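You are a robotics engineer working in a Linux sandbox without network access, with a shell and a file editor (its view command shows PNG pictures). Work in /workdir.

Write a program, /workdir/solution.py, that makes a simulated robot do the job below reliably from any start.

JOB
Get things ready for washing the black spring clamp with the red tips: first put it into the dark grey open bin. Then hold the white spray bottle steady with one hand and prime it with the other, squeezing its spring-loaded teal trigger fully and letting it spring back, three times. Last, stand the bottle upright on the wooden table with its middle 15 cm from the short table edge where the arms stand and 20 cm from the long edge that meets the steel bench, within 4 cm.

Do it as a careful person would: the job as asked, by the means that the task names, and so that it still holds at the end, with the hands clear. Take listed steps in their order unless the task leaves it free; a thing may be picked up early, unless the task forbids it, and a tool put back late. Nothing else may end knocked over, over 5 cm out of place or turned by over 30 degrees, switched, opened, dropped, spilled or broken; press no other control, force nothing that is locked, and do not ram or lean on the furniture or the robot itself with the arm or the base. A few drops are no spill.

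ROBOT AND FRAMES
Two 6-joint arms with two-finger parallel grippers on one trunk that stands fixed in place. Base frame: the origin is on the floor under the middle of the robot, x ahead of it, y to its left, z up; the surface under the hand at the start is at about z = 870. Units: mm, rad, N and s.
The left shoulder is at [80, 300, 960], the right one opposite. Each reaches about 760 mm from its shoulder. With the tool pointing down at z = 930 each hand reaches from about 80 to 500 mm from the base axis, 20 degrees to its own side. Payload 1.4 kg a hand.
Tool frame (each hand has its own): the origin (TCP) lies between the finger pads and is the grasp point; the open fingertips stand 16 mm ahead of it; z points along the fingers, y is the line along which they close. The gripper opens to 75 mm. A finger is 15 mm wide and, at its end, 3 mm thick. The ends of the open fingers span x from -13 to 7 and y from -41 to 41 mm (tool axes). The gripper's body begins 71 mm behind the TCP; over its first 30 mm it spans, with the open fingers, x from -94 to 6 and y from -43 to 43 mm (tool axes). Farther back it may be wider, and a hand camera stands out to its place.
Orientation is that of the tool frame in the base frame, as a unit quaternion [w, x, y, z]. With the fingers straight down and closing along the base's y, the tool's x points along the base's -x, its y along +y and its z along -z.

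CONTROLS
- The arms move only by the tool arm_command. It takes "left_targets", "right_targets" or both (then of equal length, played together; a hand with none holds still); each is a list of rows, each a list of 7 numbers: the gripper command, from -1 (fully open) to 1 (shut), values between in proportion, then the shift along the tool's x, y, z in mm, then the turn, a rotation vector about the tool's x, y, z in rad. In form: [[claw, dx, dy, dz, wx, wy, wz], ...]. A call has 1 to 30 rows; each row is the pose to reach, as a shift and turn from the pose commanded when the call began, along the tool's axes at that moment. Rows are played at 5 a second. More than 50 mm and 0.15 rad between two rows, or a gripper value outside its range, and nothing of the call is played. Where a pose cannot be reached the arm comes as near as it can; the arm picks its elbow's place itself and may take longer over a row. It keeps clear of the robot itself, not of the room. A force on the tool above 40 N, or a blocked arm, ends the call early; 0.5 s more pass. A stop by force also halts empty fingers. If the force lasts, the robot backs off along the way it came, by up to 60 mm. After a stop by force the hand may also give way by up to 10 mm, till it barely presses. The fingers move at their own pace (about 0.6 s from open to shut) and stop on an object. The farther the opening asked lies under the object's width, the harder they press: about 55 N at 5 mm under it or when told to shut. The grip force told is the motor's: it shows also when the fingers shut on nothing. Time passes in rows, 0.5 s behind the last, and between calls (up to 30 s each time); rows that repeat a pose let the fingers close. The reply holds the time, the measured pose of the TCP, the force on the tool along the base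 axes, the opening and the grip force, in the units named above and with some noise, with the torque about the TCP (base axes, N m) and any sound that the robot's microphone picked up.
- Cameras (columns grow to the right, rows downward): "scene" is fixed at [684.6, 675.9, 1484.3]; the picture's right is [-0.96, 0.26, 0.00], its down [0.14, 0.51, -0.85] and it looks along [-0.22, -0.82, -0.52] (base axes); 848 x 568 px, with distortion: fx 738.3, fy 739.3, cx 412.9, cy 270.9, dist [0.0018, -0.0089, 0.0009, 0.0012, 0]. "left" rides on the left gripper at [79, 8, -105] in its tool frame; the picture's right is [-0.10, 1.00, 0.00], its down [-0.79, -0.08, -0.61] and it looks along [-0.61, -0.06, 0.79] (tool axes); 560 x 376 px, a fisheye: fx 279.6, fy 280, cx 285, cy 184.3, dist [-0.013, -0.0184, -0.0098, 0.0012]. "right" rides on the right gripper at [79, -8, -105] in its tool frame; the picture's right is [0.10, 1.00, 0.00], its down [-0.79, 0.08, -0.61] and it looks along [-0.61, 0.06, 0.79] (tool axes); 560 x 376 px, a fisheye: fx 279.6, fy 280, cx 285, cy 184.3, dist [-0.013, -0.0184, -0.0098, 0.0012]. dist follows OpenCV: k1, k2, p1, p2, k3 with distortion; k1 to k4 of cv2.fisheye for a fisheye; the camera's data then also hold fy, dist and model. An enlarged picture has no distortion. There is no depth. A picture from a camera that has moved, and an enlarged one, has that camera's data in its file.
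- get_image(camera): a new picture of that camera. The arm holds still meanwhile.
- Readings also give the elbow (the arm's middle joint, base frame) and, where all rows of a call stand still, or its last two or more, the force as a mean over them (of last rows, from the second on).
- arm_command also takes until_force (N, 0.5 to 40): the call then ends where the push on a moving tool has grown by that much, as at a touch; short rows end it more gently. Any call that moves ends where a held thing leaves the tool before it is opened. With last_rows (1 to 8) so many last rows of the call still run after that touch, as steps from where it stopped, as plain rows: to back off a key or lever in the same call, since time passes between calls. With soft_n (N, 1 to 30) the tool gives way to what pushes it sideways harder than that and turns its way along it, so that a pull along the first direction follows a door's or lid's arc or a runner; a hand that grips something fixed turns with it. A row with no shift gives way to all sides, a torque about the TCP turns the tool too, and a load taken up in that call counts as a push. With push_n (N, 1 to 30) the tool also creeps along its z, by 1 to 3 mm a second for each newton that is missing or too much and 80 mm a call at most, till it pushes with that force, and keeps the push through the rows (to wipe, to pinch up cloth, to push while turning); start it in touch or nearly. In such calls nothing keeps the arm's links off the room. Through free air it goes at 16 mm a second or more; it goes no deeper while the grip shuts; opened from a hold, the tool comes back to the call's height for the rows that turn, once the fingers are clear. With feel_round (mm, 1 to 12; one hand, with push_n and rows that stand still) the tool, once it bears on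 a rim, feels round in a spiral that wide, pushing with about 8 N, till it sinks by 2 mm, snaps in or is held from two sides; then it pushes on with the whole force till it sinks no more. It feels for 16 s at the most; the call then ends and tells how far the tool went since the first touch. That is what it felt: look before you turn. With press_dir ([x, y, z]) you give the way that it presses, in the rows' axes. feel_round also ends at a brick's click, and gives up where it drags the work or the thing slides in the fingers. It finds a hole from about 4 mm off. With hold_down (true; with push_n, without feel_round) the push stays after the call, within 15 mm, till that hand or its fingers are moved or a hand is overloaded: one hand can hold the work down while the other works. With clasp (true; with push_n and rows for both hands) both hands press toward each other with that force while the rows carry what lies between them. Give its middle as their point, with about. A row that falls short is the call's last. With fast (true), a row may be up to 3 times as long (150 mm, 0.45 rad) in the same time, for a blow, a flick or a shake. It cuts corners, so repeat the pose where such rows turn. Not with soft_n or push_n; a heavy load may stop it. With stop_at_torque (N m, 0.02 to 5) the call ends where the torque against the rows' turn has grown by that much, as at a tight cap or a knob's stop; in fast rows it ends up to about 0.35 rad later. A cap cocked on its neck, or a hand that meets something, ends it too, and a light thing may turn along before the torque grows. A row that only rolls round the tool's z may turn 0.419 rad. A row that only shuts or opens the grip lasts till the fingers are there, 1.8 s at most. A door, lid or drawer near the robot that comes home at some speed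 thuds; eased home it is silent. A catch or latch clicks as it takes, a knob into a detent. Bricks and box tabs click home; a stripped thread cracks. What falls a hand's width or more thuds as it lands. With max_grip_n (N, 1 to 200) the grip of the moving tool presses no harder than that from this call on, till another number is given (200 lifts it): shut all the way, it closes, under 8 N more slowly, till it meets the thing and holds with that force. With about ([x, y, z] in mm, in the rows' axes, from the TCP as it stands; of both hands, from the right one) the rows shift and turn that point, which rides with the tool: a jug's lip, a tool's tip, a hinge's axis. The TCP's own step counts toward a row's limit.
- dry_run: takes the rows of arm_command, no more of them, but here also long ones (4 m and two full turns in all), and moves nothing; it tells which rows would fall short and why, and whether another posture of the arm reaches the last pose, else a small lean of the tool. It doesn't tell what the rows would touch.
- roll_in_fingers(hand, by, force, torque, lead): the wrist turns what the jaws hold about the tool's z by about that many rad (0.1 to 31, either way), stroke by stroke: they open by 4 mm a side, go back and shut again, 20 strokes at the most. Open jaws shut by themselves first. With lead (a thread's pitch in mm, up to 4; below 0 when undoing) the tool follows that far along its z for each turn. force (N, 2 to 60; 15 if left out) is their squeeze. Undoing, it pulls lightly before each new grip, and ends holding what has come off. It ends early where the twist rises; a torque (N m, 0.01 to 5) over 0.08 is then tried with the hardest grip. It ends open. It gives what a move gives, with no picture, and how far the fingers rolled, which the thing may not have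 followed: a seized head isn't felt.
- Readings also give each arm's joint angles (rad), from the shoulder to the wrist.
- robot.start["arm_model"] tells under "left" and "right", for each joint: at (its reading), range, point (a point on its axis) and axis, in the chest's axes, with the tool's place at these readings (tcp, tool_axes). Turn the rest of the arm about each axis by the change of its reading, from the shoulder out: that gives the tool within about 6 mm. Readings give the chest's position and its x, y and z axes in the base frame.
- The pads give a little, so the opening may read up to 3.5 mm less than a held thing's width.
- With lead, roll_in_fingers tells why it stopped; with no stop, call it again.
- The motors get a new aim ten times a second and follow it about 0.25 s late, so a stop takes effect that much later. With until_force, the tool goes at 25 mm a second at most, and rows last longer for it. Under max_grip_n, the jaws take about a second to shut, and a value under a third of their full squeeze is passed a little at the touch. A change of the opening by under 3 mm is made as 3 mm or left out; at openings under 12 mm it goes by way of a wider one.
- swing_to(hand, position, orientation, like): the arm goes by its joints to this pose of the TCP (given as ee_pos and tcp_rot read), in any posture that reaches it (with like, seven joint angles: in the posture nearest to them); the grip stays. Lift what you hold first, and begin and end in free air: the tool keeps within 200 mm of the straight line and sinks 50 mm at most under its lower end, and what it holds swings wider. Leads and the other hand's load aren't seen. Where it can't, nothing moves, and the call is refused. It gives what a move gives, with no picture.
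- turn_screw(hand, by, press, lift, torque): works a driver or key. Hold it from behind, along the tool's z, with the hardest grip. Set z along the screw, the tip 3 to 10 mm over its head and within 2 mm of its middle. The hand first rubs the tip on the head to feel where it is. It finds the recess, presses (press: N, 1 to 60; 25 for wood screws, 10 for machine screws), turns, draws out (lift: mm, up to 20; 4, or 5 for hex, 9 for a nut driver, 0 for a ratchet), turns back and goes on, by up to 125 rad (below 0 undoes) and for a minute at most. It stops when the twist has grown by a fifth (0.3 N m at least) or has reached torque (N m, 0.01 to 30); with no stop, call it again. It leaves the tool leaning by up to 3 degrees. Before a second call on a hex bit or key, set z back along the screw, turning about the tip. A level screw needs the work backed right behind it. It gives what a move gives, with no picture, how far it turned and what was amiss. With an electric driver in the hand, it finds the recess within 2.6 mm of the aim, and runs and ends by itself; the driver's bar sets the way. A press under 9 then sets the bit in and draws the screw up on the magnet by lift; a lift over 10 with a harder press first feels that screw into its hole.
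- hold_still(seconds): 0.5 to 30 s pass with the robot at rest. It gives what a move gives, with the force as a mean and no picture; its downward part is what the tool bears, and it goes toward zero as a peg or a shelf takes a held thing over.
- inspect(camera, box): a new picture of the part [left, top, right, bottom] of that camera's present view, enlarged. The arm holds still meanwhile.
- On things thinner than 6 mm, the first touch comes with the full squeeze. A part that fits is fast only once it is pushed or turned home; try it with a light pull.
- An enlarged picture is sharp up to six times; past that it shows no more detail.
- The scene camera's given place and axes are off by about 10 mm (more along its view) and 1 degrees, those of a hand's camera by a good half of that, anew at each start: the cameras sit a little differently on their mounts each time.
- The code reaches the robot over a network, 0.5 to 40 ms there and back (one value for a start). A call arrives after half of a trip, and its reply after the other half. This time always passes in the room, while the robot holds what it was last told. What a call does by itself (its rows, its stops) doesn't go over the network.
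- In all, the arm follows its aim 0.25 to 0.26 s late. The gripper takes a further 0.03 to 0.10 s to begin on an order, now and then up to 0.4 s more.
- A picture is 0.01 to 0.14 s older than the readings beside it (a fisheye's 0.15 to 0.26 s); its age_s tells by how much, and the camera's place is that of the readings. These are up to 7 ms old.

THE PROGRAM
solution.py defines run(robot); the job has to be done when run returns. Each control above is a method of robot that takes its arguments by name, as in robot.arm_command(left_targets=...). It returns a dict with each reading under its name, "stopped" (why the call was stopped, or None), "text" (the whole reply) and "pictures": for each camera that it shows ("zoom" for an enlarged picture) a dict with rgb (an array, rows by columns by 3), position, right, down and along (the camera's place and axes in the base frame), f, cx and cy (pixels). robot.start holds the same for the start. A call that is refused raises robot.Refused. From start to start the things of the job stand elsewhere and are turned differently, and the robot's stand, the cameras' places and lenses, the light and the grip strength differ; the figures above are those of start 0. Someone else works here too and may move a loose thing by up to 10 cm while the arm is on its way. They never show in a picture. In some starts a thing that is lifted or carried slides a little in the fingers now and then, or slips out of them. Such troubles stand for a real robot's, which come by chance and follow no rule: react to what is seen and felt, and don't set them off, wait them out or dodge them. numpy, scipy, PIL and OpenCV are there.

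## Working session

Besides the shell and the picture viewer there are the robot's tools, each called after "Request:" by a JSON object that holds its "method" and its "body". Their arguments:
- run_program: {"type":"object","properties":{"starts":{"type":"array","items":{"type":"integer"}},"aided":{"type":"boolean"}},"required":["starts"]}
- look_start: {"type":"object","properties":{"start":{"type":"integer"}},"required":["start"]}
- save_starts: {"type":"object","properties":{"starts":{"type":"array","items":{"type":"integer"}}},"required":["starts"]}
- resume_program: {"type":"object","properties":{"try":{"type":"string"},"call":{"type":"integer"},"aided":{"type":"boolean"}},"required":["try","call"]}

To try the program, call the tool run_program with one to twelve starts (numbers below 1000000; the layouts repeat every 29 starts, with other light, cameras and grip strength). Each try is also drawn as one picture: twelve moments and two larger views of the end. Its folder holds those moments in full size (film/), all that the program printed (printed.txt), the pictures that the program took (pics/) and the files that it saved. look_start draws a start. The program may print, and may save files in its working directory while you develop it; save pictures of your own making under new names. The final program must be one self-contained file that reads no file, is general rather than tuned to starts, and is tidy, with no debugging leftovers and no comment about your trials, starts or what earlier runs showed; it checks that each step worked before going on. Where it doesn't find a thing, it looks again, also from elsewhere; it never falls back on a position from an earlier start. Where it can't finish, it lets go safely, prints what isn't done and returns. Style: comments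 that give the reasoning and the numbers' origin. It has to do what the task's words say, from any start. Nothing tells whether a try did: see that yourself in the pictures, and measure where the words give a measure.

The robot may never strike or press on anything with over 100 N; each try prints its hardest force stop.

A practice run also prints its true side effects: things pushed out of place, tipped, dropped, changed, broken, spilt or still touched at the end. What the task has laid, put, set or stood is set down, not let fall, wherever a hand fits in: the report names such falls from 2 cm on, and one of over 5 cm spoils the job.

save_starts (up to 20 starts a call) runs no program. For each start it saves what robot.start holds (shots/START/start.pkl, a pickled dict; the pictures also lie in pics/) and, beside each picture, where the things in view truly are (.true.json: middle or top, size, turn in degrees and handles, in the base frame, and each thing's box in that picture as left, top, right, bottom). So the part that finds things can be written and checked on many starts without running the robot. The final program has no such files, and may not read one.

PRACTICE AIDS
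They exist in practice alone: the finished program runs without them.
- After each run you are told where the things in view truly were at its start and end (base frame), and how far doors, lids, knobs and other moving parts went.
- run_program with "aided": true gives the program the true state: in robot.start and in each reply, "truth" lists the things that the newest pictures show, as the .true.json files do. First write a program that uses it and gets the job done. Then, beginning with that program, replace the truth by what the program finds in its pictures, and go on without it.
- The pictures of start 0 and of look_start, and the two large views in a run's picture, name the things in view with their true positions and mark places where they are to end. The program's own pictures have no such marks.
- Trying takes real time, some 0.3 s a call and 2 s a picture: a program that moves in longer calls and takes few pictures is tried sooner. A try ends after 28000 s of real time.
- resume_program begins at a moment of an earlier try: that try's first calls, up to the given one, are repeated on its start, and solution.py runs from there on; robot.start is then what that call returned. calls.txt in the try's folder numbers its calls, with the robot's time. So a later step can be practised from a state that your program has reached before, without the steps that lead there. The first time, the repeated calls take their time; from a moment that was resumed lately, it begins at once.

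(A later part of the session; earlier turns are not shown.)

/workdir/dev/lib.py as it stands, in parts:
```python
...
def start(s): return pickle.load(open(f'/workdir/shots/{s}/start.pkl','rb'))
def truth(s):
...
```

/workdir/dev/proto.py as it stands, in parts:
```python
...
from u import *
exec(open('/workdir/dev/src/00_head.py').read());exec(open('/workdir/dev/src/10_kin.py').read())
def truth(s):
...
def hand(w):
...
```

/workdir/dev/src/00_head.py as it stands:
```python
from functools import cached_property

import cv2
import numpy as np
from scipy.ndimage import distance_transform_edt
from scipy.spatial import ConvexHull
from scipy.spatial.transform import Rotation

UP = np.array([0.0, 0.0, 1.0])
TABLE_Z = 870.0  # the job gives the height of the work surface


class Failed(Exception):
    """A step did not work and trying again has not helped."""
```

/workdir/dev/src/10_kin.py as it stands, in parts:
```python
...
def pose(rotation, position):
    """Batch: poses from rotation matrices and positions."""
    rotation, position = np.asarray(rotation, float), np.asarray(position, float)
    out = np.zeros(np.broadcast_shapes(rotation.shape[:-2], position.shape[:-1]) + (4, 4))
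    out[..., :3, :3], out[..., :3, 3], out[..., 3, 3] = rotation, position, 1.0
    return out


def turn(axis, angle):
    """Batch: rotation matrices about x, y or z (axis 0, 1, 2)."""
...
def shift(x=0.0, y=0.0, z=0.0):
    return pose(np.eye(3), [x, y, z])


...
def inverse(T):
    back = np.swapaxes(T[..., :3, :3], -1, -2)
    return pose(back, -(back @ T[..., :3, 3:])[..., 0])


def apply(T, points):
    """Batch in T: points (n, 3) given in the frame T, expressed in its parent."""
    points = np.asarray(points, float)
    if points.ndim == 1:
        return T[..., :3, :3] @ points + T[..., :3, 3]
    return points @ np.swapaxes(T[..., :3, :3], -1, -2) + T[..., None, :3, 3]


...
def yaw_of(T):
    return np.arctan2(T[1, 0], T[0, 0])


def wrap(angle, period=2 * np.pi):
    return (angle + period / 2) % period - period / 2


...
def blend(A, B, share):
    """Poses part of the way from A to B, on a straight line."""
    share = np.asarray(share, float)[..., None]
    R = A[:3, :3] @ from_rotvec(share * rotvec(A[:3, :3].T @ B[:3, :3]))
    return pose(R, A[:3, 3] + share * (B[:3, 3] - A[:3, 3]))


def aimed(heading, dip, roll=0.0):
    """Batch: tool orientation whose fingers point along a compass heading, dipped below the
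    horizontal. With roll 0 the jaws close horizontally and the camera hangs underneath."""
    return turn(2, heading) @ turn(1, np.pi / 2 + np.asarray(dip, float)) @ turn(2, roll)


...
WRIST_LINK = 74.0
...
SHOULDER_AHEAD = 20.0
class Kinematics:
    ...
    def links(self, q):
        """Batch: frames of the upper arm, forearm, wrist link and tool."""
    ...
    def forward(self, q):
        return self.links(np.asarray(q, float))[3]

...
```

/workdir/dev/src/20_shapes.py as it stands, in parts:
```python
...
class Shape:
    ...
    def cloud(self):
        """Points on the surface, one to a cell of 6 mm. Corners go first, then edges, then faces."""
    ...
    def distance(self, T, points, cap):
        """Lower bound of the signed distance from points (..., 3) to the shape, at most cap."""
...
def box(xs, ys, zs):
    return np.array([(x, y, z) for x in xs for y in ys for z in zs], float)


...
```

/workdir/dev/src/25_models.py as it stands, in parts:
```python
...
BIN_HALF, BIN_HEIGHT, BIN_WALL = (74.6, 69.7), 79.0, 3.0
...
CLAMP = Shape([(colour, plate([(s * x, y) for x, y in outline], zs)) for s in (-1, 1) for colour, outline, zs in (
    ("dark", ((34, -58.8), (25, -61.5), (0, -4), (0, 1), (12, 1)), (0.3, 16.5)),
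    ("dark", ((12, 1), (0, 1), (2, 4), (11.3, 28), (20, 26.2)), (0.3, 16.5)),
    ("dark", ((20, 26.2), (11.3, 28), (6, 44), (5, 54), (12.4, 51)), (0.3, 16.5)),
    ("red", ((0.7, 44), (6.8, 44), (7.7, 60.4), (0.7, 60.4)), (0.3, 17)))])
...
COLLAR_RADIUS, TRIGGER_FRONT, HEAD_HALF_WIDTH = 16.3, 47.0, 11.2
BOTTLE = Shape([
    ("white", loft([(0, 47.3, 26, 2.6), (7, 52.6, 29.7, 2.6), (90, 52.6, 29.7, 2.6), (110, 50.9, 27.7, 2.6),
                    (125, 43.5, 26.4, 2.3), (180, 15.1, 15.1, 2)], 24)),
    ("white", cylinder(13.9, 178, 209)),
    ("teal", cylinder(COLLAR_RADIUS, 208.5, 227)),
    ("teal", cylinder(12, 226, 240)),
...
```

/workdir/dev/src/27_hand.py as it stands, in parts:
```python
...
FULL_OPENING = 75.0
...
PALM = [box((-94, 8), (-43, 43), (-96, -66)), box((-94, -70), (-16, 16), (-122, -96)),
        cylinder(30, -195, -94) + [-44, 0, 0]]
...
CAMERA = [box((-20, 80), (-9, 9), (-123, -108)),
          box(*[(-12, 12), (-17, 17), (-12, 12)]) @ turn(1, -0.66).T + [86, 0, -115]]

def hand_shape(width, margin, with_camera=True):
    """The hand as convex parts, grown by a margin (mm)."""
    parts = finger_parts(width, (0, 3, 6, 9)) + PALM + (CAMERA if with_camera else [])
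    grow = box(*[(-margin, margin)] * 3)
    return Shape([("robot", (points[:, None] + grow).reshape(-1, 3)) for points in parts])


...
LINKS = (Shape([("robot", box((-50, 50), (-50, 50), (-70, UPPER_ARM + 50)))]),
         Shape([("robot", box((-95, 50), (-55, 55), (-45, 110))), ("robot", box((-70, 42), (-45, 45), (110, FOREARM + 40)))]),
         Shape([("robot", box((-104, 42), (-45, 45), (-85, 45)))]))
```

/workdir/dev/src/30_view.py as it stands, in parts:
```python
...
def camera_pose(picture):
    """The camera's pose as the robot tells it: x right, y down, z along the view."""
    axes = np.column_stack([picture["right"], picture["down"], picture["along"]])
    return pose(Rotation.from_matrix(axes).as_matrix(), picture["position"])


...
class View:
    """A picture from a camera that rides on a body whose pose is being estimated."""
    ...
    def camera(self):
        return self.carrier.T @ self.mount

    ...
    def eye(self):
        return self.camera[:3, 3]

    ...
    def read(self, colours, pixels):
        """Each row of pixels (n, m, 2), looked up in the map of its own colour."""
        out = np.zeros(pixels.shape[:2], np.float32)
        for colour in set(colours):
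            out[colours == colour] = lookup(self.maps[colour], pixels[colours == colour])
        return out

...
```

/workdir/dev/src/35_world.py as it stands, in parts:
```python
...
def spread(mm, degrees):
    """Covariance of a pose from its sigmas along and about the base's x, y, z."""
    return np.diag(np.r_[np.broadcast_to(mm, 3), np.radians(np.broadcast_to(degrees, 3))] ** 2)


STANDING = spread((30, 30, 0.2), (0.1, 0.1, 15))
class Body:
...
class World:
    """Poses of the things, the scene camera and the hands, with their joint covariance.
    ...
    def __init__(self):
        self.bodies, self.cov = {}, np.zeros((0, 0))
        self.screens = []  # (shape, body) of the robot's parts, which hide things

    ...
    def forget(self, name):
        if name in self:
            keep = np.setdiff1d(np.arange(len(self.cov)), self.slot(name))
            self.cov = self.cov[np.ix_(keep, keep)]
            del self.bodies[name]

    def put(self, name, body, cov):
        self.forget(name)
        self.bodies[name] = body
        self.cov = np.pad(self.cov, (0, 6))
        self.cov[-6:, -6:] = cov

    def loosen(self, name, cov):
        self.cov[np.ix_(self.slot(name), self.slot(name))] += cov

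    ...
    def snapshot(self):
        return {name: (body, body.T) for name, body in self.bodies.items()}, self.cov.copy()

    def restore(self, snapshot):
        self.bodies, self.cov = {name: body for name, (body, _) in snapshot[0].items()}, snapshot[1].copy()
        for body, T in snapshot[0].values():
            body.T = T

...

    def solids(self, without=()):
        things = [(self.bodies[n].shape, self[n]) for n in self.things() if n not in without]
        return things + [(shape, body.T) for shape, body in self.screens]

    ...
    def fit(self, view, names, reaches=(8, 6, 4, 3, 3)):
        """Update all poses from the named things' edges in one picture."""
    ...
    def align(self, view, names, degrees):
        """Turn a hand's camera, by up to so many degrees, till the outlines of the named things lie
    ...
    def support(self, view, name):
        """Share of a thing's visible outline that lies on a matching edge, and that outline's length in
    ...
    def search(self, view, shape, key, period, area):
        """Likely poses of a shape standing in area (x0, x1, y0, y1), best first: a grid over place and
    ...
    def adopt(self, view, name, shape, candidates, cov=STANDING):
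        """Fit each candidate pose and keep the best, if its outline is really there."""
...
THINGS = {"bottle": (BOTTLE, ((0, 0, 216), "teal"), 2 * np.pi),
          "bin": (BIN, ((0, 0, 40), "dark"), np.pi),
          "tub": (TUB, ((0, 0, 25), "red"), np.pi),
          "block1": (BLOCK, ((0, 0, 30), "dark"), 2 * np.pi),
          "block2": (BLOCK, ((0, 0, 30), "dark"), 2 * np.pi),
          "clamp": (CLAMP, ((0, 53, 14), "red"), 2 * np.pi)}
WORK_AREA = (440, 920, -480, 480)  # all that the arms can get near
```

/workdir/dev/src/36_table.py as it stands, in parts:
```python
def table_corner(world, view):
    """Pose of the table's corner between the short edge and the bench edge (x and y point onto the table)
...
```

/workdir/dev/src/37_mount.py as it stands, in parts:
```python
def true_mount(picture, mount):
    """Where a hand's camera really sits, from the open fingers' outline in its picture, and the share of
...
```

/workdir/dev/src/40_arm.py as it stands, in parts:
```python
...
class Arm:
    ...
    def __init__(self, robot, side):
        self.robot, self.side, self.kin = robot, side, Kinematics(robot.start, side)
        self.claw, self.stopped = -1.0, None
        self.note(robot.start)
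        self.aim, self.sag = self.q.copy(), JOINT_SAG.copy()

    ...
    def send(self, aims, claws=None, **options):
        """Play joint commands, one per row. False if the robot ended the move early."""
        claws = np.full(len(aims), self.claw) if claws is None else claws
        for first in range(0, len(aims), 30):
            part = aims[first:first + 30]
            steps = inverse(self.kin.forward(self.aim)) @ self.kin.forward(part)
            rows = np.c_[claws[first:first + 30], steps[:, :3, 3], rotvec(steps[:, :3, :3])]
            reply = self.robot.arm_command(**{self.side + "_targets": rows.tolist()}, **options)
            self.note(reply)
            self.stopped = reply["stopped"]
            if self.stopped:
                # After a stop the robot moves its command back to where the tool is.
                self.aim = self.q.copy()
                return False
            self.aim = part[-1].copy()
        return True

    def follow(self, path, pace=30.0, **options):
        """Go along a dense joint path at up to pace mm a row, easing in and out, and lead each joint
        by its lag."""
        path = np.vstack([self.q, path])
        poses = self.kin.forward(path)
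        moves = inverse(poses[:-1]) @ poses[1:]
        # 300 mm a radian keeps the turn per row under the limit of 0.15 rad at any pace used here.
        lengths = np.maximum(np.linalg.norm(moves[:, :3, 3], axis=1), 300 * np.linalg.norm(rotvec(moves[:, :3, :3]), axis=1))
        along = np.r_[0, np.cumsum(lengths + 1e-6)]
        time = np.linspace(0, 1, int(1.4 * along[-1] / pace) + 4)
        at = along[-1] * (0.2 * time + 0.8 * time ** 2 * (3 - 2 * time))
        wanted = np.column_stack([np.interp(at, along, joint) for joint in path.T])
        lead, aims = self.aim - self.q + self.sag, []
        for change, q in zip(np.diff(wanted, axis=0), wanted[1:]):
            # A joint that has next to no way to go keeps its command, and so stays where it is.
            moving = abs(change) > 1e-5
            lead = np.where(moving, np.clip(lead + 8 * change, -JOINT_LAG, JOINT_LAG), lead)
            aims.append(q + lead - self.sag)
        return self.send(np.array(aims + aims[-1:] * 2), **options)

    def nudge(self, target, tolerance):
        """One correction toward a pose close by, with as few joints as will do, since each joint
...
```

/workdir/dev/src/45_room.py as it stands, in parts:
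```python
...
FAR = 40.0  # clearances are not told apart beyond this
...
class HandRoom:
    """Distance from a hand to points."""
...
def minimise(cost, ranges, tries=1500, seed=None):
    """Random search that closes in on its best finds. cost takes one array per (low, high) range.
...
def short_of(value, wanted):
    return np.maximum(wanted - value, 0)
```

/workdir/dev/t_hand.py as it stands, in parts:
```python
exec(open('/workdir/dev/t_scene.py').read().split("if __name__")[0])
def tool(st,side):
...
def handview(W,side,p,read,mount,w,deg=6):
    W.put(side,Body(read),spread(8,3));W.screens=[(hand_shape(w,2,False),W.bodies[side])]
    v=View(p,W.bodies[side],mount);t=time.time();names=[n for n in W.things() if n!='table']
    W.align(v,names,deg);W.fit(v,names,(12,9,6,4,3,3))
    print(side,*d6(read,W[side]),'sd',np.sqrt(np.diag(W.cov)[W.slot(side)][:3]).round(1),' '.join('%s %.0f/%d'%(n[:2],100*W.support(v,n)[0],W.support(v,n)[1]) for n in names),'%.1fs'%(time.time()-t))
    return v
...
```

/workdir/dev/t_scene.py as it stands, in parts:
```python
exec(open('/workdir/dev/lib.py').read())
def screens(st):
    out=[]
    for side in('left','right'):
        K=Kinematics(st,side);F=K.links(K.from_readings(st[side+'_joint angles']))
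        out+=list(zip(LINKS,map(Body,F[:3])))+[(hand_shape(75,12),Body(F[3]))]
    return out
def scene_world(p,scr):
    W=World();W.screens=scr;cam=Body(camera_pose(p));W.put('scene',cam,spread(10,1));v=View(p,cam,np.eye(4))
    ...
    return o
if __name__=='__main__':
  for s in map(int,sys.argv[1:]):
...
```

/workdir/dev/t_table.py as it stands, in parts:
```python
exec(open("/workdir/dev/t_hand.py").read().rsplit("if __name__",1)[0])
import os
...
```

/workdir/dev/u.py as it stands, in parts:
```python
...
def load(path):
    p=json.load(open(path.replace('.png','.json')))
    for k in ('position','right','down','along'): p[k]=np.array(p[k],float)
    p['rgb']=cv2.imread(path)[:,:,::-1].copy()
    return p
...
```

```bash
cd /workdir
cat > dev/src/42_hand.py <<'E'


class Hand(Arm):
    """An arm and its camera, in terms of where the fingers truly are. That differs from the readings by
    some millimetres and degrees, is measured with each picture and changes little between nearby poses."""

    def __init__(self, robot, side):
        super().__init__(robot, side)
        picture = robot.start["pictures"][side]
        told = inverse(self.read) @ camera_pose(picture)
        mount, found = true_mount(picture, told)
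        self.mount = mount if found > 0.6 else told
        self.error = np.eye(4)
        self.load = None  # the shape that it carries, and that shape's pose in the tool frame

    @property
    def T(self):
        return self.read @ self.error

    def poses(self, q):
        return self.kin.forward(q) @ self.error

    def solve(self, T):
        return self.kin.solve(T @ inverse(self.error))

    def joints(self, T):
        q, room = self.solve(T)
        if np.min(room) < 0:
            raise Failed(f"the {self.side} arm cannot reach that far")
        return q

    def raised(self, q, height):
        """Batch: the joints with the tool lifted by the shoulder alone. That is always within reach and
        leaves the other joints at rest, so it is the most exact move that this arm has."""
        lever = np.linalg.norm(self.kin.forward(q)[..., :2, 3] - self.kin.root[:2], axis=-1) - SHOULDER_AHEAD
        return q - (height / lever)[..., None] * np.eye(6)[1]

    def swing(self, q, pace=20.0):
        """Go straight in joint space."""
        self.follow(np.linspace(self.q, q, 20)[1:], pace)

    def glide(self, T, pace=12.0):
        """Go in a straight line."""
        self.follow(self.joints(blend(self.T, T, np.linspace(0, 1, 20)[1:])), pace)

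    def settle(self, T, tolerance=3.0):
        """Take out what the joints' friction has left of the way to a pose."""
        for _ in range(3):
            if not self.nudge(T @ inverse(self.error), tolerance):
                break

    def parts(self, margin, with_camera=True):
        """The hand and its load as (shape, pose in the tool frame)."""
        shape = hand_shape(round(self.width), margin, with_camera)
        return [(shape, np.eye(4))] + ([self.load] if self.load else [])
E
cat > dev/src/50_sight.py <<'E'


# ---------------------------------------------------------------- looking

class Sight:
    """Keeps the world and the hands' errors up to date from pictures."""

    def __init__(self, robot, hands):
        self.robot, self.hands, self.world = robot, hands, World()
        self.world.put("scene", Body(camera_pose(robot.start["pictures"]["scene"])), spread(10, 1))

    def take(self, hand=None):
        """A new view from a hand or else from the scene camera."""
        world, name = self.world, hand.side if hand else "scene"
        picture = self.robot.get_image(camera=name)["pictures"][name]
        if hand:
            world.put(name, Body(hand.T), spread(8, 3))
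        world.screens = []
        for other in self.hands:
            if other is hand:
                world.screens += [(shape, world.bodies[name], T) for shape, T in hand.parts(2, with_camera=False)]
            else:
                world.screens += [(shape, Body(other.T), T) for shape, T in other.parts(6 if hand else 12)]
                world.screens += [(shape, Body(T), np.eye(4)) for shape, T in zip(LINKS, other.kin.links(other.q))]
        return View(picture, world.bodies[name], hand.mount if hand else np.eye(4))

    def find(self, view, name):
        """Look for a thing: within 13 cm of its last place if it had one, as others move things by up to 10.
        If it does not show, it is still reckoned with where it was."""
        world, (shape, key, period) = self.world, THINGS[name]
        before, last = world.snapshot(), [world[name]] if name in world else []
        world.forget(name)
        areas = [np.repeat(T[:2, 3], 2) + [-180, 180, -180, 180] for T in last] + [WORK_AREA]
        for area in areas:
            if world.adopt(view, name, shape, last + world.search(view, shape, key, period, area)):
                return True
        world.restore(before)
        return False

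    def look(self, hand=None, target=None):
        """Take a picture and fit the camera and the things to it. Gives the view and the things that it shows
        where they are now held to be."""
        world, view = self.world, self.take(hand)
        for name in world.things():
            # Anything may have been nudged. The target is to go by this picture more than by earlier ones.
            mm, degrees = (5, 4) if name == target else (0.5, 0.3)
            world.loosen(name, spread((mm, mm, 0), (0, 0, degrees)))
        before, trusted = world.snapshot(), world.things()
        while True:
            if hand:
                world.align(view, trusted, 6)
            world.fit(view, trusted, (12, 9, 6, 4, 3, 3))
            shown = {name: world.support(view, name) for name in trusted}
            shown = {name: share for name, (share, count) in shown.items() if count >= 25}
            worst = min(shown, key=shown.get, default=None)
            if worst is None or shown[worst] > (0.6 if worst == target else 0.4):
                break
            # It has been moved, and must not pull the camera along.
            trusted.remove(worst)
            world.restore(before)
        missing = [name for name in THINGS if name not in trusted and not any(h.holds(name) for h in self.hands)]
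        if target and target not in shown and target not in missing:
            missing.append(target)
        shown = set(shown) | {name for name in missing if self.find(view, name)}
        if hand and shown:
            hand.error = inverse(hand.read) @ view.carrier.T
        return view, shown
E
python3 - <<'E'
p='/workdir/dev/src/35_world.py';s=open(p).read()
s=s.replace("self.screens = []  # (shape, body) of the robot's parts, which hide things","self.screens = []  # the robot's parts, which hide things: (shape, body, pose on that body)")
s=s.replace("return things + [(shape, body.T) for shape, body in self.screens]","return things + [(shape, body.T @ T) for shape, body, T in self.screens]")
s=s.replace('''    def solids(self, without=()):
        things = [(self.bodies[n].shape, self[n]) for n in self.things() if n not in without]''','''    def solids(self):
        things = [(self.bodies[name].shape, self[name]) for name in self.things()]''')
open(p,'w').write(s)
p='/workdir/dev/src/27_hand.py';s=open(p).read()
s=s.replace("def hand_shape(","@lru_cache(64)\ndef hand_shape(")
open(p,'w').write(s)
p='/workdir/dev/src/00_head.py';s=open(p).read()
s=s.replace("import cached_property","import cached_property, lru_cache")
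open(p,'w').write(s)
p='/workdir/dev/t_scene.py';s=open(p).read()
s=s.replace("    return out\ndef scene_world","    return [(a,b,np.eye(4)) for a,b in out]\ndef scene_world")
open(p,'w').write(s)
p='/workdir/dev/t_hand.py';s=open(p).read()
s=s.replace("W.bodies[side])]","W.bodies[side],np.eye(4))]")
open(p,'w').write(s)
E
grep -n "stopped" runs/00[5-9]*/printed.txt | head -5; cat runs/007_start4/calls.txt | head -8; ls runs/011_start58
```

```text
runs/006_start4/printed.txt:1:STOP stopped in row 7 (left hand): the force on the tool changed by as much as was asked; the commanded pose now lies on the row's line, as far along as the tool got
runs/006_start4/printed.txt:2:STOP stopped in row 5 (left hand): the force on the tool changed by as much as was asked; the commanded pose now lies on the row's line, as far along as the tool got
1 2.2 s arm_command
2 6.7 s arm_command
3 8.0 s arm_command
4 9.3 s arm_command
5 10.6 s arm_command
6 11.9 s arm_command
7 13.2 s arm_command
8 14.5 s arm_command
calls.txt
data.pkl
film
film.png
pics
printed.txt
solution.py
```

```bash
cd /workdir; python3 - <<'E'
p='/workdir/dev/src/50_sight.py';s=open(p).read()
s=s.replace('''        missing = [name for name in THINGS if name not in trusted and not any(h.holds(name) for h in self.hands)]
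        if target and target not in shown and target not in missing:
            missing.append(target)
''','''        # A look without a target is a survey: it also tries for the things that have not been seen yet.
        held = [other.load[0] for other in self.hands if other.load]
        missing = [name for name, (shape, _, _) in THINGS.items() if name not in shown and shape not in held
                   and (name == target or name not in trusted and (name in world or not target))]
''')
open(p,'w').write(s)
p='/workdir/dev/src/40_arm.py';s=open(p).read()
s=s.replace('''"""Play joint commands, one per row. False if the robot ended the move early."""''','''"""Play joint commands, one per row."""''')
s=s.replace('''            self.stopped = reply["stopped"]
            if self.stopped:
                # After a stop the robot moves its command back to where the tool is.
                self.aim = self.q.copy()
                return False
            self.aim = part[-1].copy()
        return True
''','''            if reply["stopped"]:
                # After a stop the robot moves its command back to where the tool is.
                self.aim = self.q.copy()
                raise Failed(reply["stopped"])
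            self.aim = part[-1].copy()
''').replace("self.claw, self.stopped = -1.0, None","self.claw = -1.0").replace("        return self.send(","        self.send(")
open(p,'w').write(s)
E
cat > dev/src/55_plan.py <<'E'


# ---------------------------------------------------------------- planning
# Costs are in millimetres of clearance. Poses are good to 2 or 3 mm after a close look, so less than
# 7 mm of clearance or of reach counts heavily, and a plan that costs over FEASIBLE is not used.
FEASIBLE = 45.0


def tight(room, wanted=20.0):
    return 0.4 * short_of(room, wanted) + 3 * short_of(room, 7) + 10 * short_of(room, 3)


# Where the clamp can be pinched as it lies: middle x and y, turn of the line across, opening to come
# down with, and a cost that grows with the distance from its weight, which is at the waist.
CLAMP_SITES = ((0, 1, 0, 56, 0), (0, 26, 0, 64, 4), (0, 24, 0.3, 62, 4), (0, 24, -0.3, 62, 4),
               (-20, -38, -0.38, 32, 6), (20, -38, 0.38, 32, 6))
TIP_HEIGHT = 2.5  # of the lower fingertip over the table; the clamp is 16.5 high
HEAD_GRIP_HEIGHT = 254.0  # the middle of the bottle's head
LIFT = 20.0  # of the carried bottle: clear of the table whatever the arm's sag, and harmless if it slips


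class Planner:
    """Chooses poses and ways that the arms can reach and that keep clear of everything known."""

    def __init__(self, world, hands):
        self.world, self.hands, self.hand_room = world, hands, HandRoom()

    def obstacles(self, hand, without=()):
        """Points on all that a hand has to keep clear of, but for the table."""
        world = self.world
        clouds = [apply(world[name], world.bodies[name].shape.cloud) for name in world.things() if name not in without]
        clouds += [apply(other.T @ T, shape.cloud) for other in self.hands if other is not hand for shape, T in other.parts(0)]
        return np.vstack(clouds)

    def room(self, T, width, points):
        """Batch: the hand's clearance from the points, and that of its body and camera from the table."""
        return np.minimum(self.hand_room(T, width, points), apply(T, np.vstack(PALM + CAMERA))[..., 2].min(-1) - TABLE_Z)

    def load_room(self, shape, T, without=()):
        """Batch: clearance of a carried shape from the other things."""
        world, points = self.world, apply(T, shape.cloud[::len(shape.cloud) // 150])
        return np.min([np.full(len(T), FAR)] + [world.bodies[name].shape.distance(world[name], points, FAR).min(-1)
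                                                for name in world.things() if name not in without], axis=0)

    def route(self, hand, q):
        """A joint path to q through free air: straight if there is room, else over as high an arch as it takes."""
        points, best = self.obstacles(hand), None
        for up, down in ((0, 0), (0, 50), (50, 0), (60, 60), (120, 120), (200, 200), (300, 300)):
            vias = hand.q, hand.raised(hand.q, up), hand.raised(q, down), q
            path = np.vstack([np.linspace(a, b, 25) for a, b in zip(vias, vias[1:])])
            T, links = hand.poses(path), hand.kin.links(path)
            room = np.minimum(self.room(T, hand.width, points), T[:, 2, 3] - TABLE_Z)
            if hand.load:
                shape, held = hand.load
                room = np.minimum.reduce([room, self.load_room(shape, T @ held),
                                          apply(T @ held, shape.cloud)[..., 2].min(-1) - TABLE_Z])
            # The wrist and the pitch joint's housing, as balls.
            for centre in (links[2][:, :3, 3], apply(links[2], -WRIST_LINK * UP)):
                room = np.minimum(room, np.linalg.norm(centre[:, None] - points[::5], axis=2).min(1) - 45)
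            # On the way, 25 mm covers the arm's lag and its unknown error. Near the ends it has what it has.
            along = np.r_[0, np.cumsum(np.linalg.norm(np.diff(T[:, :3, 3], axis=0), axis=1))]
            wanted = np.minimum(25, np.minimum(room[0] + 0.15 * along, room[-1] + 0.15 * (along[-1] - along)) - 3)
            lack = np.max(wanted - room)
            if np.all(path[:, 1] > hand.kin.low[1]) and (best is None or lack < best[0] - 1):
                best = lack, path
            if lack <= 0:
                break
        if best[0] > 10:
            raise Failed(f"no free way for the {hand.side} hand")
        return best[1]

    def pinch(self, hand, earlier=None):
        """How to take the clamp: (cost, pose, opening, choice). An earlier choice is tried first."""
        clamp, points = self.world["clamp"], self.obstacles(hand, without=["clamp"])
        own = apply(clamp, CLAMP.cloud)

        def plan(site, way, seed=None):
            x, y, across, opening, price = CLAMP_SITES[site]
            tips = box((4, -3), (-opening / 2 - 3, opening / 2 + 3), [14.5])

            def poses(skew, tilt, dip):
                R = turn(2, yaw_of(clamp) + across + skew + way * np.pi / 2) @ turn(0, tilt) @ turn(1, np.pi / 2 + dip)
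                place = apply(clamp, np.array([x, y, 0.0])) - R @ [-2, 0, 7]  # that point of the pads meets the clamp
                place[..., 2] = TABLE_Z + TIP_HEIGHT - (R[..., 2, :] @ tips.T).min(-1)
                return pose(R, place)

            def cost(skew, tilt, dip):
                T = poses(skew, tilt, dip)
                q, reach = hand.solve(T)
                # Skewed jaws turn the clamp as they close. Tilted ones leave one fingertip higher on its side.
                total = price + tight(reach, 15) + 12 * abs(skew) + 25 * skew ** 2 + 2 * short_of(3, (opening - 13) * abs(tilt))
                ok = total < 2 * FEASIBLE
                total[~ok] += 100
                if ok.any():
                    above = hand.poses(hand.raised(q[ok], 25))
                    total[ok] += tight(np.minimum(self.room(T[ok], opening, points), self.room(above, opening, points)))
                    total[ok] += 2 * short_of(self.hand_room(T[ok], opening, own), 7)
                return total

            choice, least = minimise(cost, ((-0.45, 0.45), (-0.4, 0.4), (0.5, 1.7)), 600, seed)
            return least, poses(*choice), opening, (site, way, choice)

        if earlier:
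            again = plan(*earlier[3])
            if again[0] < earlier[0] + 8:
                return again
        return min((plan(site, way) for site in range(len(CLAMP_SITES)) for way in (-1, 1)), key=lambda found: found[0])

    def release(self, hand, opening, earlier=None):
        """How to lay the held clamp into the bin: (cost, pose, fall, choice). The arm is too short to point
        straight down into a far bin, so the hand leans over the rim and gets as low as that allows."""
        bin_, held, points = self.world["bin"], hand.load[1], self.obstacles(hand)
        corners, middle = apply(held, np.vstack(CLAMP.corners)), apply(held, CLAMP.middle)
        bearing = np.arctan2(*(bin_[:3, 3] - hand.kin.root)[1::-1])
        floor = TABLE_Z + BIN_WALL

        def poses(x, y, height, heading, dip, roll):
            R = aimed(bearing + heading, dip, roll)
            place = apply(bin_, np.stack([x, y, 0 * x], -1)) - R @ middle
            place[..., 2] = floor + height - (R[..., 2, :] @ corners.T).min(-1)
            return pose(R, place)

        def fall(T):
            return apply(T, middle)[..., 2] - floor - CLAMP.middle[2]

        def cost(x, y, height, *turns):
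            T = poses(x, y, height, *turns)
            q, reach = hand.solve(T)
            total = tight(reach, 10) + 0.6 * fall(T) + 0.3 * height + 1.5 * short_of(17, fall(T))
            stages = [T] + [hand.poses(hand.raised(q, up)) for up in (30, 60)]
            walls = np.full(len(T), FAR)
            for stage in stages:
                inside = apply(inverse(bin_) @ stage, corners)
                gaps = (np.array(BIN_HALF) - BIN_WALL - abs(inside[..., :2])).min(-1)
                walls = np.minimum(walls, (gaps + short_of(BIN_HEIGHT, inside[..., 2])).min(-1))
            total += tight(walls, 12)
            ok = total < 4 * FEASIBLE
            total[~ok] += 300
            if ok.any():
                total[ok] += tight(np.min([self.room(stage[ok], opening, points) for stage in stages], axis=0), 12)
            return total

        ranges = (-25, 25), (-25, 25), (2, 40), (-1.2, 1.2), (0.4, 1.7), (-1.0, 1.0)
        choice, least = minimise(cost, ranges, 4000, earlier and earlier[3])
        return least, poses(*choice), fall(poses(*choice)), choice

    def head_grip(self, hand, earlier=None):
        """How to take the bottle: (cost, pose, choice). The jaws take its head from the nozzle's side and from
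        a little above. So it hangs upright by its own weight, and the trigger below stays free."""
        bottle, points = self.world["bottle"], self.obstacles(hand, without=["bottle"])
        own = apply(bottle, BOTTLE.cloud[BOTTLE.cloud[:, 2] > 100])

        def poses(skew, dip, forward):
            place = np.stack([forward, 0 * forward, HEAD_GRIP_HEIGHT + 0 * forward], -1)
            return bottle @ pose(aimed(np.pi + skew, dip), place) @ shift(5, 0, -5)

        def cost(skew, dip, forward):
            T = poses(skew, dip, forward)
            return (tight(hand.solve(T)[1], 25) + tight(self.room(T, FULL_OPENING, points), 30)
                    + tight(self.hand_room(T, FULL_OPENING, own), 9)
                    + 20 * abs(skew) + 15 * abs(dip - 0.5) + 0.4 * forward)

        choice, least = minimise(cost, ((-0.5, 0.5), (-0.3, 1.2), (0, 25)), 500, earlier and earlier[2])
        return least, poses(*choice), choice

    @staticmethod
    def squeeze_pose(dip):
        """Batch: the priming hand in the bottle's frame. It comes from the side and slightly from below, under
        the other hand, with its jaws round the back of the collar and the trigger's lower end."""
        return pose(aimed(np.pi / 2, dip), [(TRIGGER_FRONT - COLLAR_RADIUS) / 2, -6, 198])

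    def spot_cost(self, holder, spots, corner):
        """Batch: cost of carrying the held bottle to places on the table."""
        start = holder.T @ holder.load[1]
        way = np.min([self.load_room(BOTTLE, pose(spots[:, :3, :3], start[:3, 3] + share * (spots[:, :3, 3] - start[:3, 3])))
                      for share in (0.4, 0.7)], axis=0)
        foot = apply(inverse(corner) @ spots, BOTTLE.corners[0][:24])[..., :2].min((1, 2))
        return (tight(holder.solve(spots @ inverse(holder.load[1]))[1], 25) + tight(self.load_room(BOTTLE, spots), 35)
                + 0.3 * short_of(way, 25) + tight(foot - 15, 25))

    def priming_spot(self, holder, squeezer, corner, goal):
        """Where to stand the held bottle so that both hands reach it: (cost, its pose, the squeezing hand's dip)."""
        points = self.obstacles(holder)
        points = points[:len(points) - len(squeezer.parts(0)[0][0].cloud)]
        grip = inverse(holder.load[1])
        beside = np.vstack([apply(grip, holder.parts(0)[0][0].cloud), BOTTLE.cloud[BOTTLE.cloud[:, 2] > 226]])
        dips = np.linspace(-0.45, 0, 10)
        between = self.hand_room(self.squeeze_pose(dips), FULL_OPENING, beside)

        def poses(x, y, yaw):
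            return corner @ pose(turn(2, yaw), np.stack([x, y, 0 * x], -1))

        def cost(x, y, yaw, dip):
            spots = poses(x, y, yaw)
            total = self.spot_cost(holder, spots, corner) + tight(np.interp(dip, dips, between), 12) + 5 * abs(dip + 0.2)
            # Well off its last place, since standing it there is a later step.
            total += short_of(np.linalg.norm(spots[:, :3, 3] - goal, axis=1), 75)
            total += 0.01 * np.linalg.norm(spots[:, :3, 3] - goal, axis=1) + 2 * abs(yaw - np.pi)
            for back in (0, -STAND_OFF):
                T = spots @ self.squeeze_pose(dip) @ shift(z=back)
                total += tight(squeezer.solve(T)[1], 35) / 2 + tight(self.room(T, FULL_OPENING, points), 30) / 2
            return total

        choice, least = minimise(cost, ((50, 300), (50, 420), (np.pi - 0.6, np.pi + 1.2), (dips[0], dips[-1])), 600)
        return least, poses(*choice[:3]), choice[3]

    def last_spot(self, holder, corner, goal):
        """The bottle's pose at the goal, turned as suits the arm."""
        def cost(yaw):
            return self.spot_cost(holder, pose(turn(2, yaw), goal), corner) + 5 * abs(yaw - np.pi)

        return pose(turn(2, minimise(cost, [(np.pi - 1.2, np.pi + 1.2)], 50)[0][0]), goal)


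STAND_OFF = 60.0  # a hand looks once more from this far before it closes in on the bottle
E
cat > dev/t_plan.py <<'E'
exec(open('/workdir/dev/lib.py').read())
class Fake:
    def __init__(s,st): s.start=st
def setq(h,q): h.q=np.array(q);h.read=h.kin.forward(q)
def setup(s,cache={}):
    if not cache:
        r=Fake(start(0));cache['h']=Hand(r,'left'),Hand(r,'right');cache['P']=Planner(None,cache['h'])
    L,R=cache['h'];P=cache['P'];W=P.world=World();tr=truth(s)
    for n in THINGS: W.put(n,Body(tr[n],THINGS[n][0]),STANDING)
    for h,y in((L,300),(R,-300)): h.load=None;h.width=75;setq(h,h.solve(pose(aimed(0,1.3),[410,y,1030]))[0])
    return L,R,P,W,tr
deg=lambda a:np.degrees(a).round().astype(int)
if __name__=='__main__':
  for s in map(int,sys.argv[2:]):
    L,R,P,W,tr=setup(s);o=f'{s:2d} '
    if 'c' in sys.argv[1]:
        t=time.time();c,T,op,ch=P.pinch(L);o+=f'pinch {c:.0f} site{ch[0]} {deg(ch[2])} reach {L.solve(T)[1]:.0f} room {P.room(T[None],op,P.obstacles(L,["clamp"]))[0]:.0f} {time.time()-t:.1f}s | '
        G=inverse(T)@W['clamp'];W.forget('clamp');L.load=(CLAMP,G)
        t=time.time();c,T,f,ch=P.release(L,op-14);o+=f'rel {c:.0f} fall {f:.0f} h {ch[2]:.0f} {deg(ch[3:])} reach {L.solve(T)[1]:.0f} room {P.room(T[None],op-14,P.obstacles(L))[0]:.0f} {time.time()-t:.1f}s | ';L.load=None
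    if 'b' in sys.argv[1]:
        W.forget('clamp');t=time.time();c,T,ch=P.head_grip(R);o+=f'grip {c:.0f} {deg(ch[:2])} {ch[2]:.0f} reach {R.solve(T)[1]:.0f} {time.time()-t:.1f}s | '
        setq(R,R.solve(T)[0]);R.width=22;R.load=(BOTTLE,inverse(pose(aimed(np.pi,ch[1]),[ch[2],0,254])@shift(5,0,-5)));W.forget('bottle');goal=apply(tr['table'],np.array([150,200,0.]))
        t=time.time();c,S,dip=P.priming_spot(R,L,tr['table'],goal);o+=f'spot {c:.0f} {(S-tr["table"])[:2,3].round()} {deg(wrap(yaw_of(S)-np.pi))} dip {deg(dip)} {time.time()-t:.1f}s last {deg(wrap(yaw_of(P.last_spot(R,tr["table"],goal))-np.pi))}'
    print(o,flush=True)
E
export OMP_NUM_THREADS=1; python3 dev/t_plan.py c $(seq 0 14) > /tmp/a.txt & python3 dev/t_plan.py c $(seq 15 28) > /tmp/b.txt; wait; cat /tmp/a.txt /tmp/b.txt;  python3 dev/t_plan.py b 0 1 4 9 10 14 20
```

```text
 0 pinch 9 site2 [-4  3 39] reach 16 room 8 1.9s | rel 17 fall 18 h 2 [-29  54  11] reach 47 room 8 1.0s | 
 1 pinch 5 site3 [ 1 -3 49] reach 16 room 18 2.1s | rel 34 fall 21 h 3 [-17  50 -33] reach 10 room 8 0.9s | 
 2 pinch 10 site3 [ 5 -3 40] reach 15 room 10 1.3s | rel 39 fall 25 h 8 [ -4  44 -27] reach 9 room 6 0.8s | 
 3 pinch 5 site3 [ 0 -3 50] reach 15 room 18 2.2s | rel 11 fall 15 h 2 [ 53  62 -11] reach 23 room 12 1.0s | 
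 4 pinch 10 site3 [ 5 -3 39] reach 15 room 8 1.6s | rel 19 fall 19 h 2 [ -5  51 -18] reach 11 room 8 0.7s | 
 5 pinch 19 site5 [12 19 44] reach 15 room 20 1.3s | rel 46 fall 27 h 6 [ 7 50 54] reach 9 room 7 0.9s | 
 6 pinch 11 site3 [ 7 -3 38] reach 14 room 7 1.3s | rel 118 fall 63 h 25 [ -1  43 -57] reach 8 room 7 0.8s | 
 7 pinch 11 site3 [ 7 -4 39] reach 15 room 8 1.1s | rel 114 fall 58 h 31 [ -5  38 -44] reach 7 room 6 0.8s | 
 8 pinch 7 site3 [ 3 -3 45] reach 15 room 14 1.6s | rel 14 fall 17 h 2 [-58  58  -6] reach 12 room 10 1.0s | 
 9 pinch 10 site3 [ 5 -3 40] reach 15 room 8 1.2s | rel 20 fall 20 h 2 [ 48  51 -20] reach 10 room 8 0.9s | 
10 pinch 15 site2 [ 5  4 38] reach 8 room 7 2.2s | rel 17 fall 18 h 2 [-35  52  17] reach 58 room 8 1.3s | 
11 pinch 23 site1 [-8 -3 37] reach 7 room 4 1.2s | rel 40 fall 29 h 4 [ 16  48 -32] reach 9 room 8 0.9s | 
12 pinch 5 site3 [ 1 -3 50] reach 16 room 18 2.2s | rel 12 fall 16 h 2 [-63  61   6] reach 13 room 11 1.1s | 
13 pinch 5 site3 [ 0 -3 50] reach 15 room 18 1.7s | rel 33 fall 21 h 3 [-21  49 -34] reach 20 room 7 0.9s | 
14 pinch 484 site4 [-26 -23  29] reach -22 room -18 0.0s | rel 11 fall 15 h 2 [ 15  57 -15] reach 27 room 12 0.9s | 
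15 pinch 5 site3 [ 0 -3 50] reach 15 room 18 2.0s | rel 93 fall 47 h 35 [-8 41  5] reach 7 room 6 0.8s | 
16 pinch 5 site3 [ 3 -3 49] reach 16 room 18 2.2s | rel 24 fall 21 h 5 [ -9  47 -31] reach 10 room 8 0.9s | 
17 pinch 5 site3 [ 0 -3 50] reach 15 room 18 2.1s | rel 12 fall 16 h 2 [ -6  62 -16] reach 51 room 12 1.0s | 
18 pinch 5 site3 [ 0 -3 50] reach 16 room 18 1.6s | rel 54 fall 30 h 28 [-11  50 -10] reach 11 room 6 0.8s | 
19 pinch 12 site3 [ 7 -3 39] reach 12 room 7 1.3s | rel 67 fall 37 h 30 [ -5  42 -11] reach 12 room 6 0.7s | 
20 pinch 12 site3 [ 7 -4 38] reach 12 room 7 1.0s | rel 26 fall 22 h 6 [ 14  50 -18] reach 12 room 8 0.9s | 
21 pinch 10 site3 [ 5 -3 39] reach 15 room 8 1.5s | rel 75 fall 38 h 27 [  5  42 -18] reach 10 room 8 0.7s | 
22 pinch 5 site3 [ 0 -3 50] reach 16 room 18 1.9s | rel 94 fall 50 h 18 [ 22  43 -57] reach 9 room 6 0.8s | 
23 pinch 10 site3 [ 4 -3 40] reach 15 room 8 1.3s | rel 23 fall 21 h 2 [-16  54   9] reach 11 room 8 0.9s | 
24 pinch 19 site5 [21 11 41] reach 14 room 13 2.8s | rel 10 fall 12 h 2 [ 21  63 -14] reach 93 room 12 1.2s | 
25 pinch 5 site3 [ 0 -3 50] reach 15 room 18 1.9s | rel 119 fall 61 h 40 [ 9 33 12] reach 13 room 7 0.8s | 
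26 pinch 1 site0 [ 5  4 43] reach 15 room 20 0.7s | rel 58 fall 30 h 23 [-7 38  9] reach 7 room 8 0.7s | 
27 pinch 5 site3 [ 2 -3 51] reach 15 room 20 1.6s | rel 11 fall 12 h 2 [-67  59 -13] reach 15 room 8 1.0s | 
28 pinch 8 site3 [ 2 -3 42] reach 15 room 10 1.9s | rel 14 fall 17 h 2 [ 21  56 -12] reach 42 room 8 1.0s | 
 0 grip 2 [ 0 22] 0 reach 25 0.3s | spot 3 [ 81. 229.] 46 dip -15 0.7s last 0
 1 grip 3 [ 0 18] 0 reach 26 0.1s | spot 1 [ 89. 246.] 11 dip -15 0.7s last 0
 4 grip 4 [ 0 13] 0 reach 25 0.1s | spot 1 [ 89. 151.] 2 dip -15 0.6s last 0
 9 grip 6 [0 7] 0 reach 26 0.1s | spot 2 [ 85. 237.] 36 dip -15 0.6s last 0
10 grip 4 [ 0 13] 0 reach 25 0.1s | spot 2 [90. 96.] 20 dip -15 0.5s last 1
14 grip 27 [ 10 -16] 10 reach 7 0.1s | spot 19 [ 96. 147.] 41 dip -25 0.5s last 0
20 grip 5 [ 0 11] 0 reach 25 0.1s | spot 3 [ 81. 235.] 44 dip -15 0.6s last 0
```

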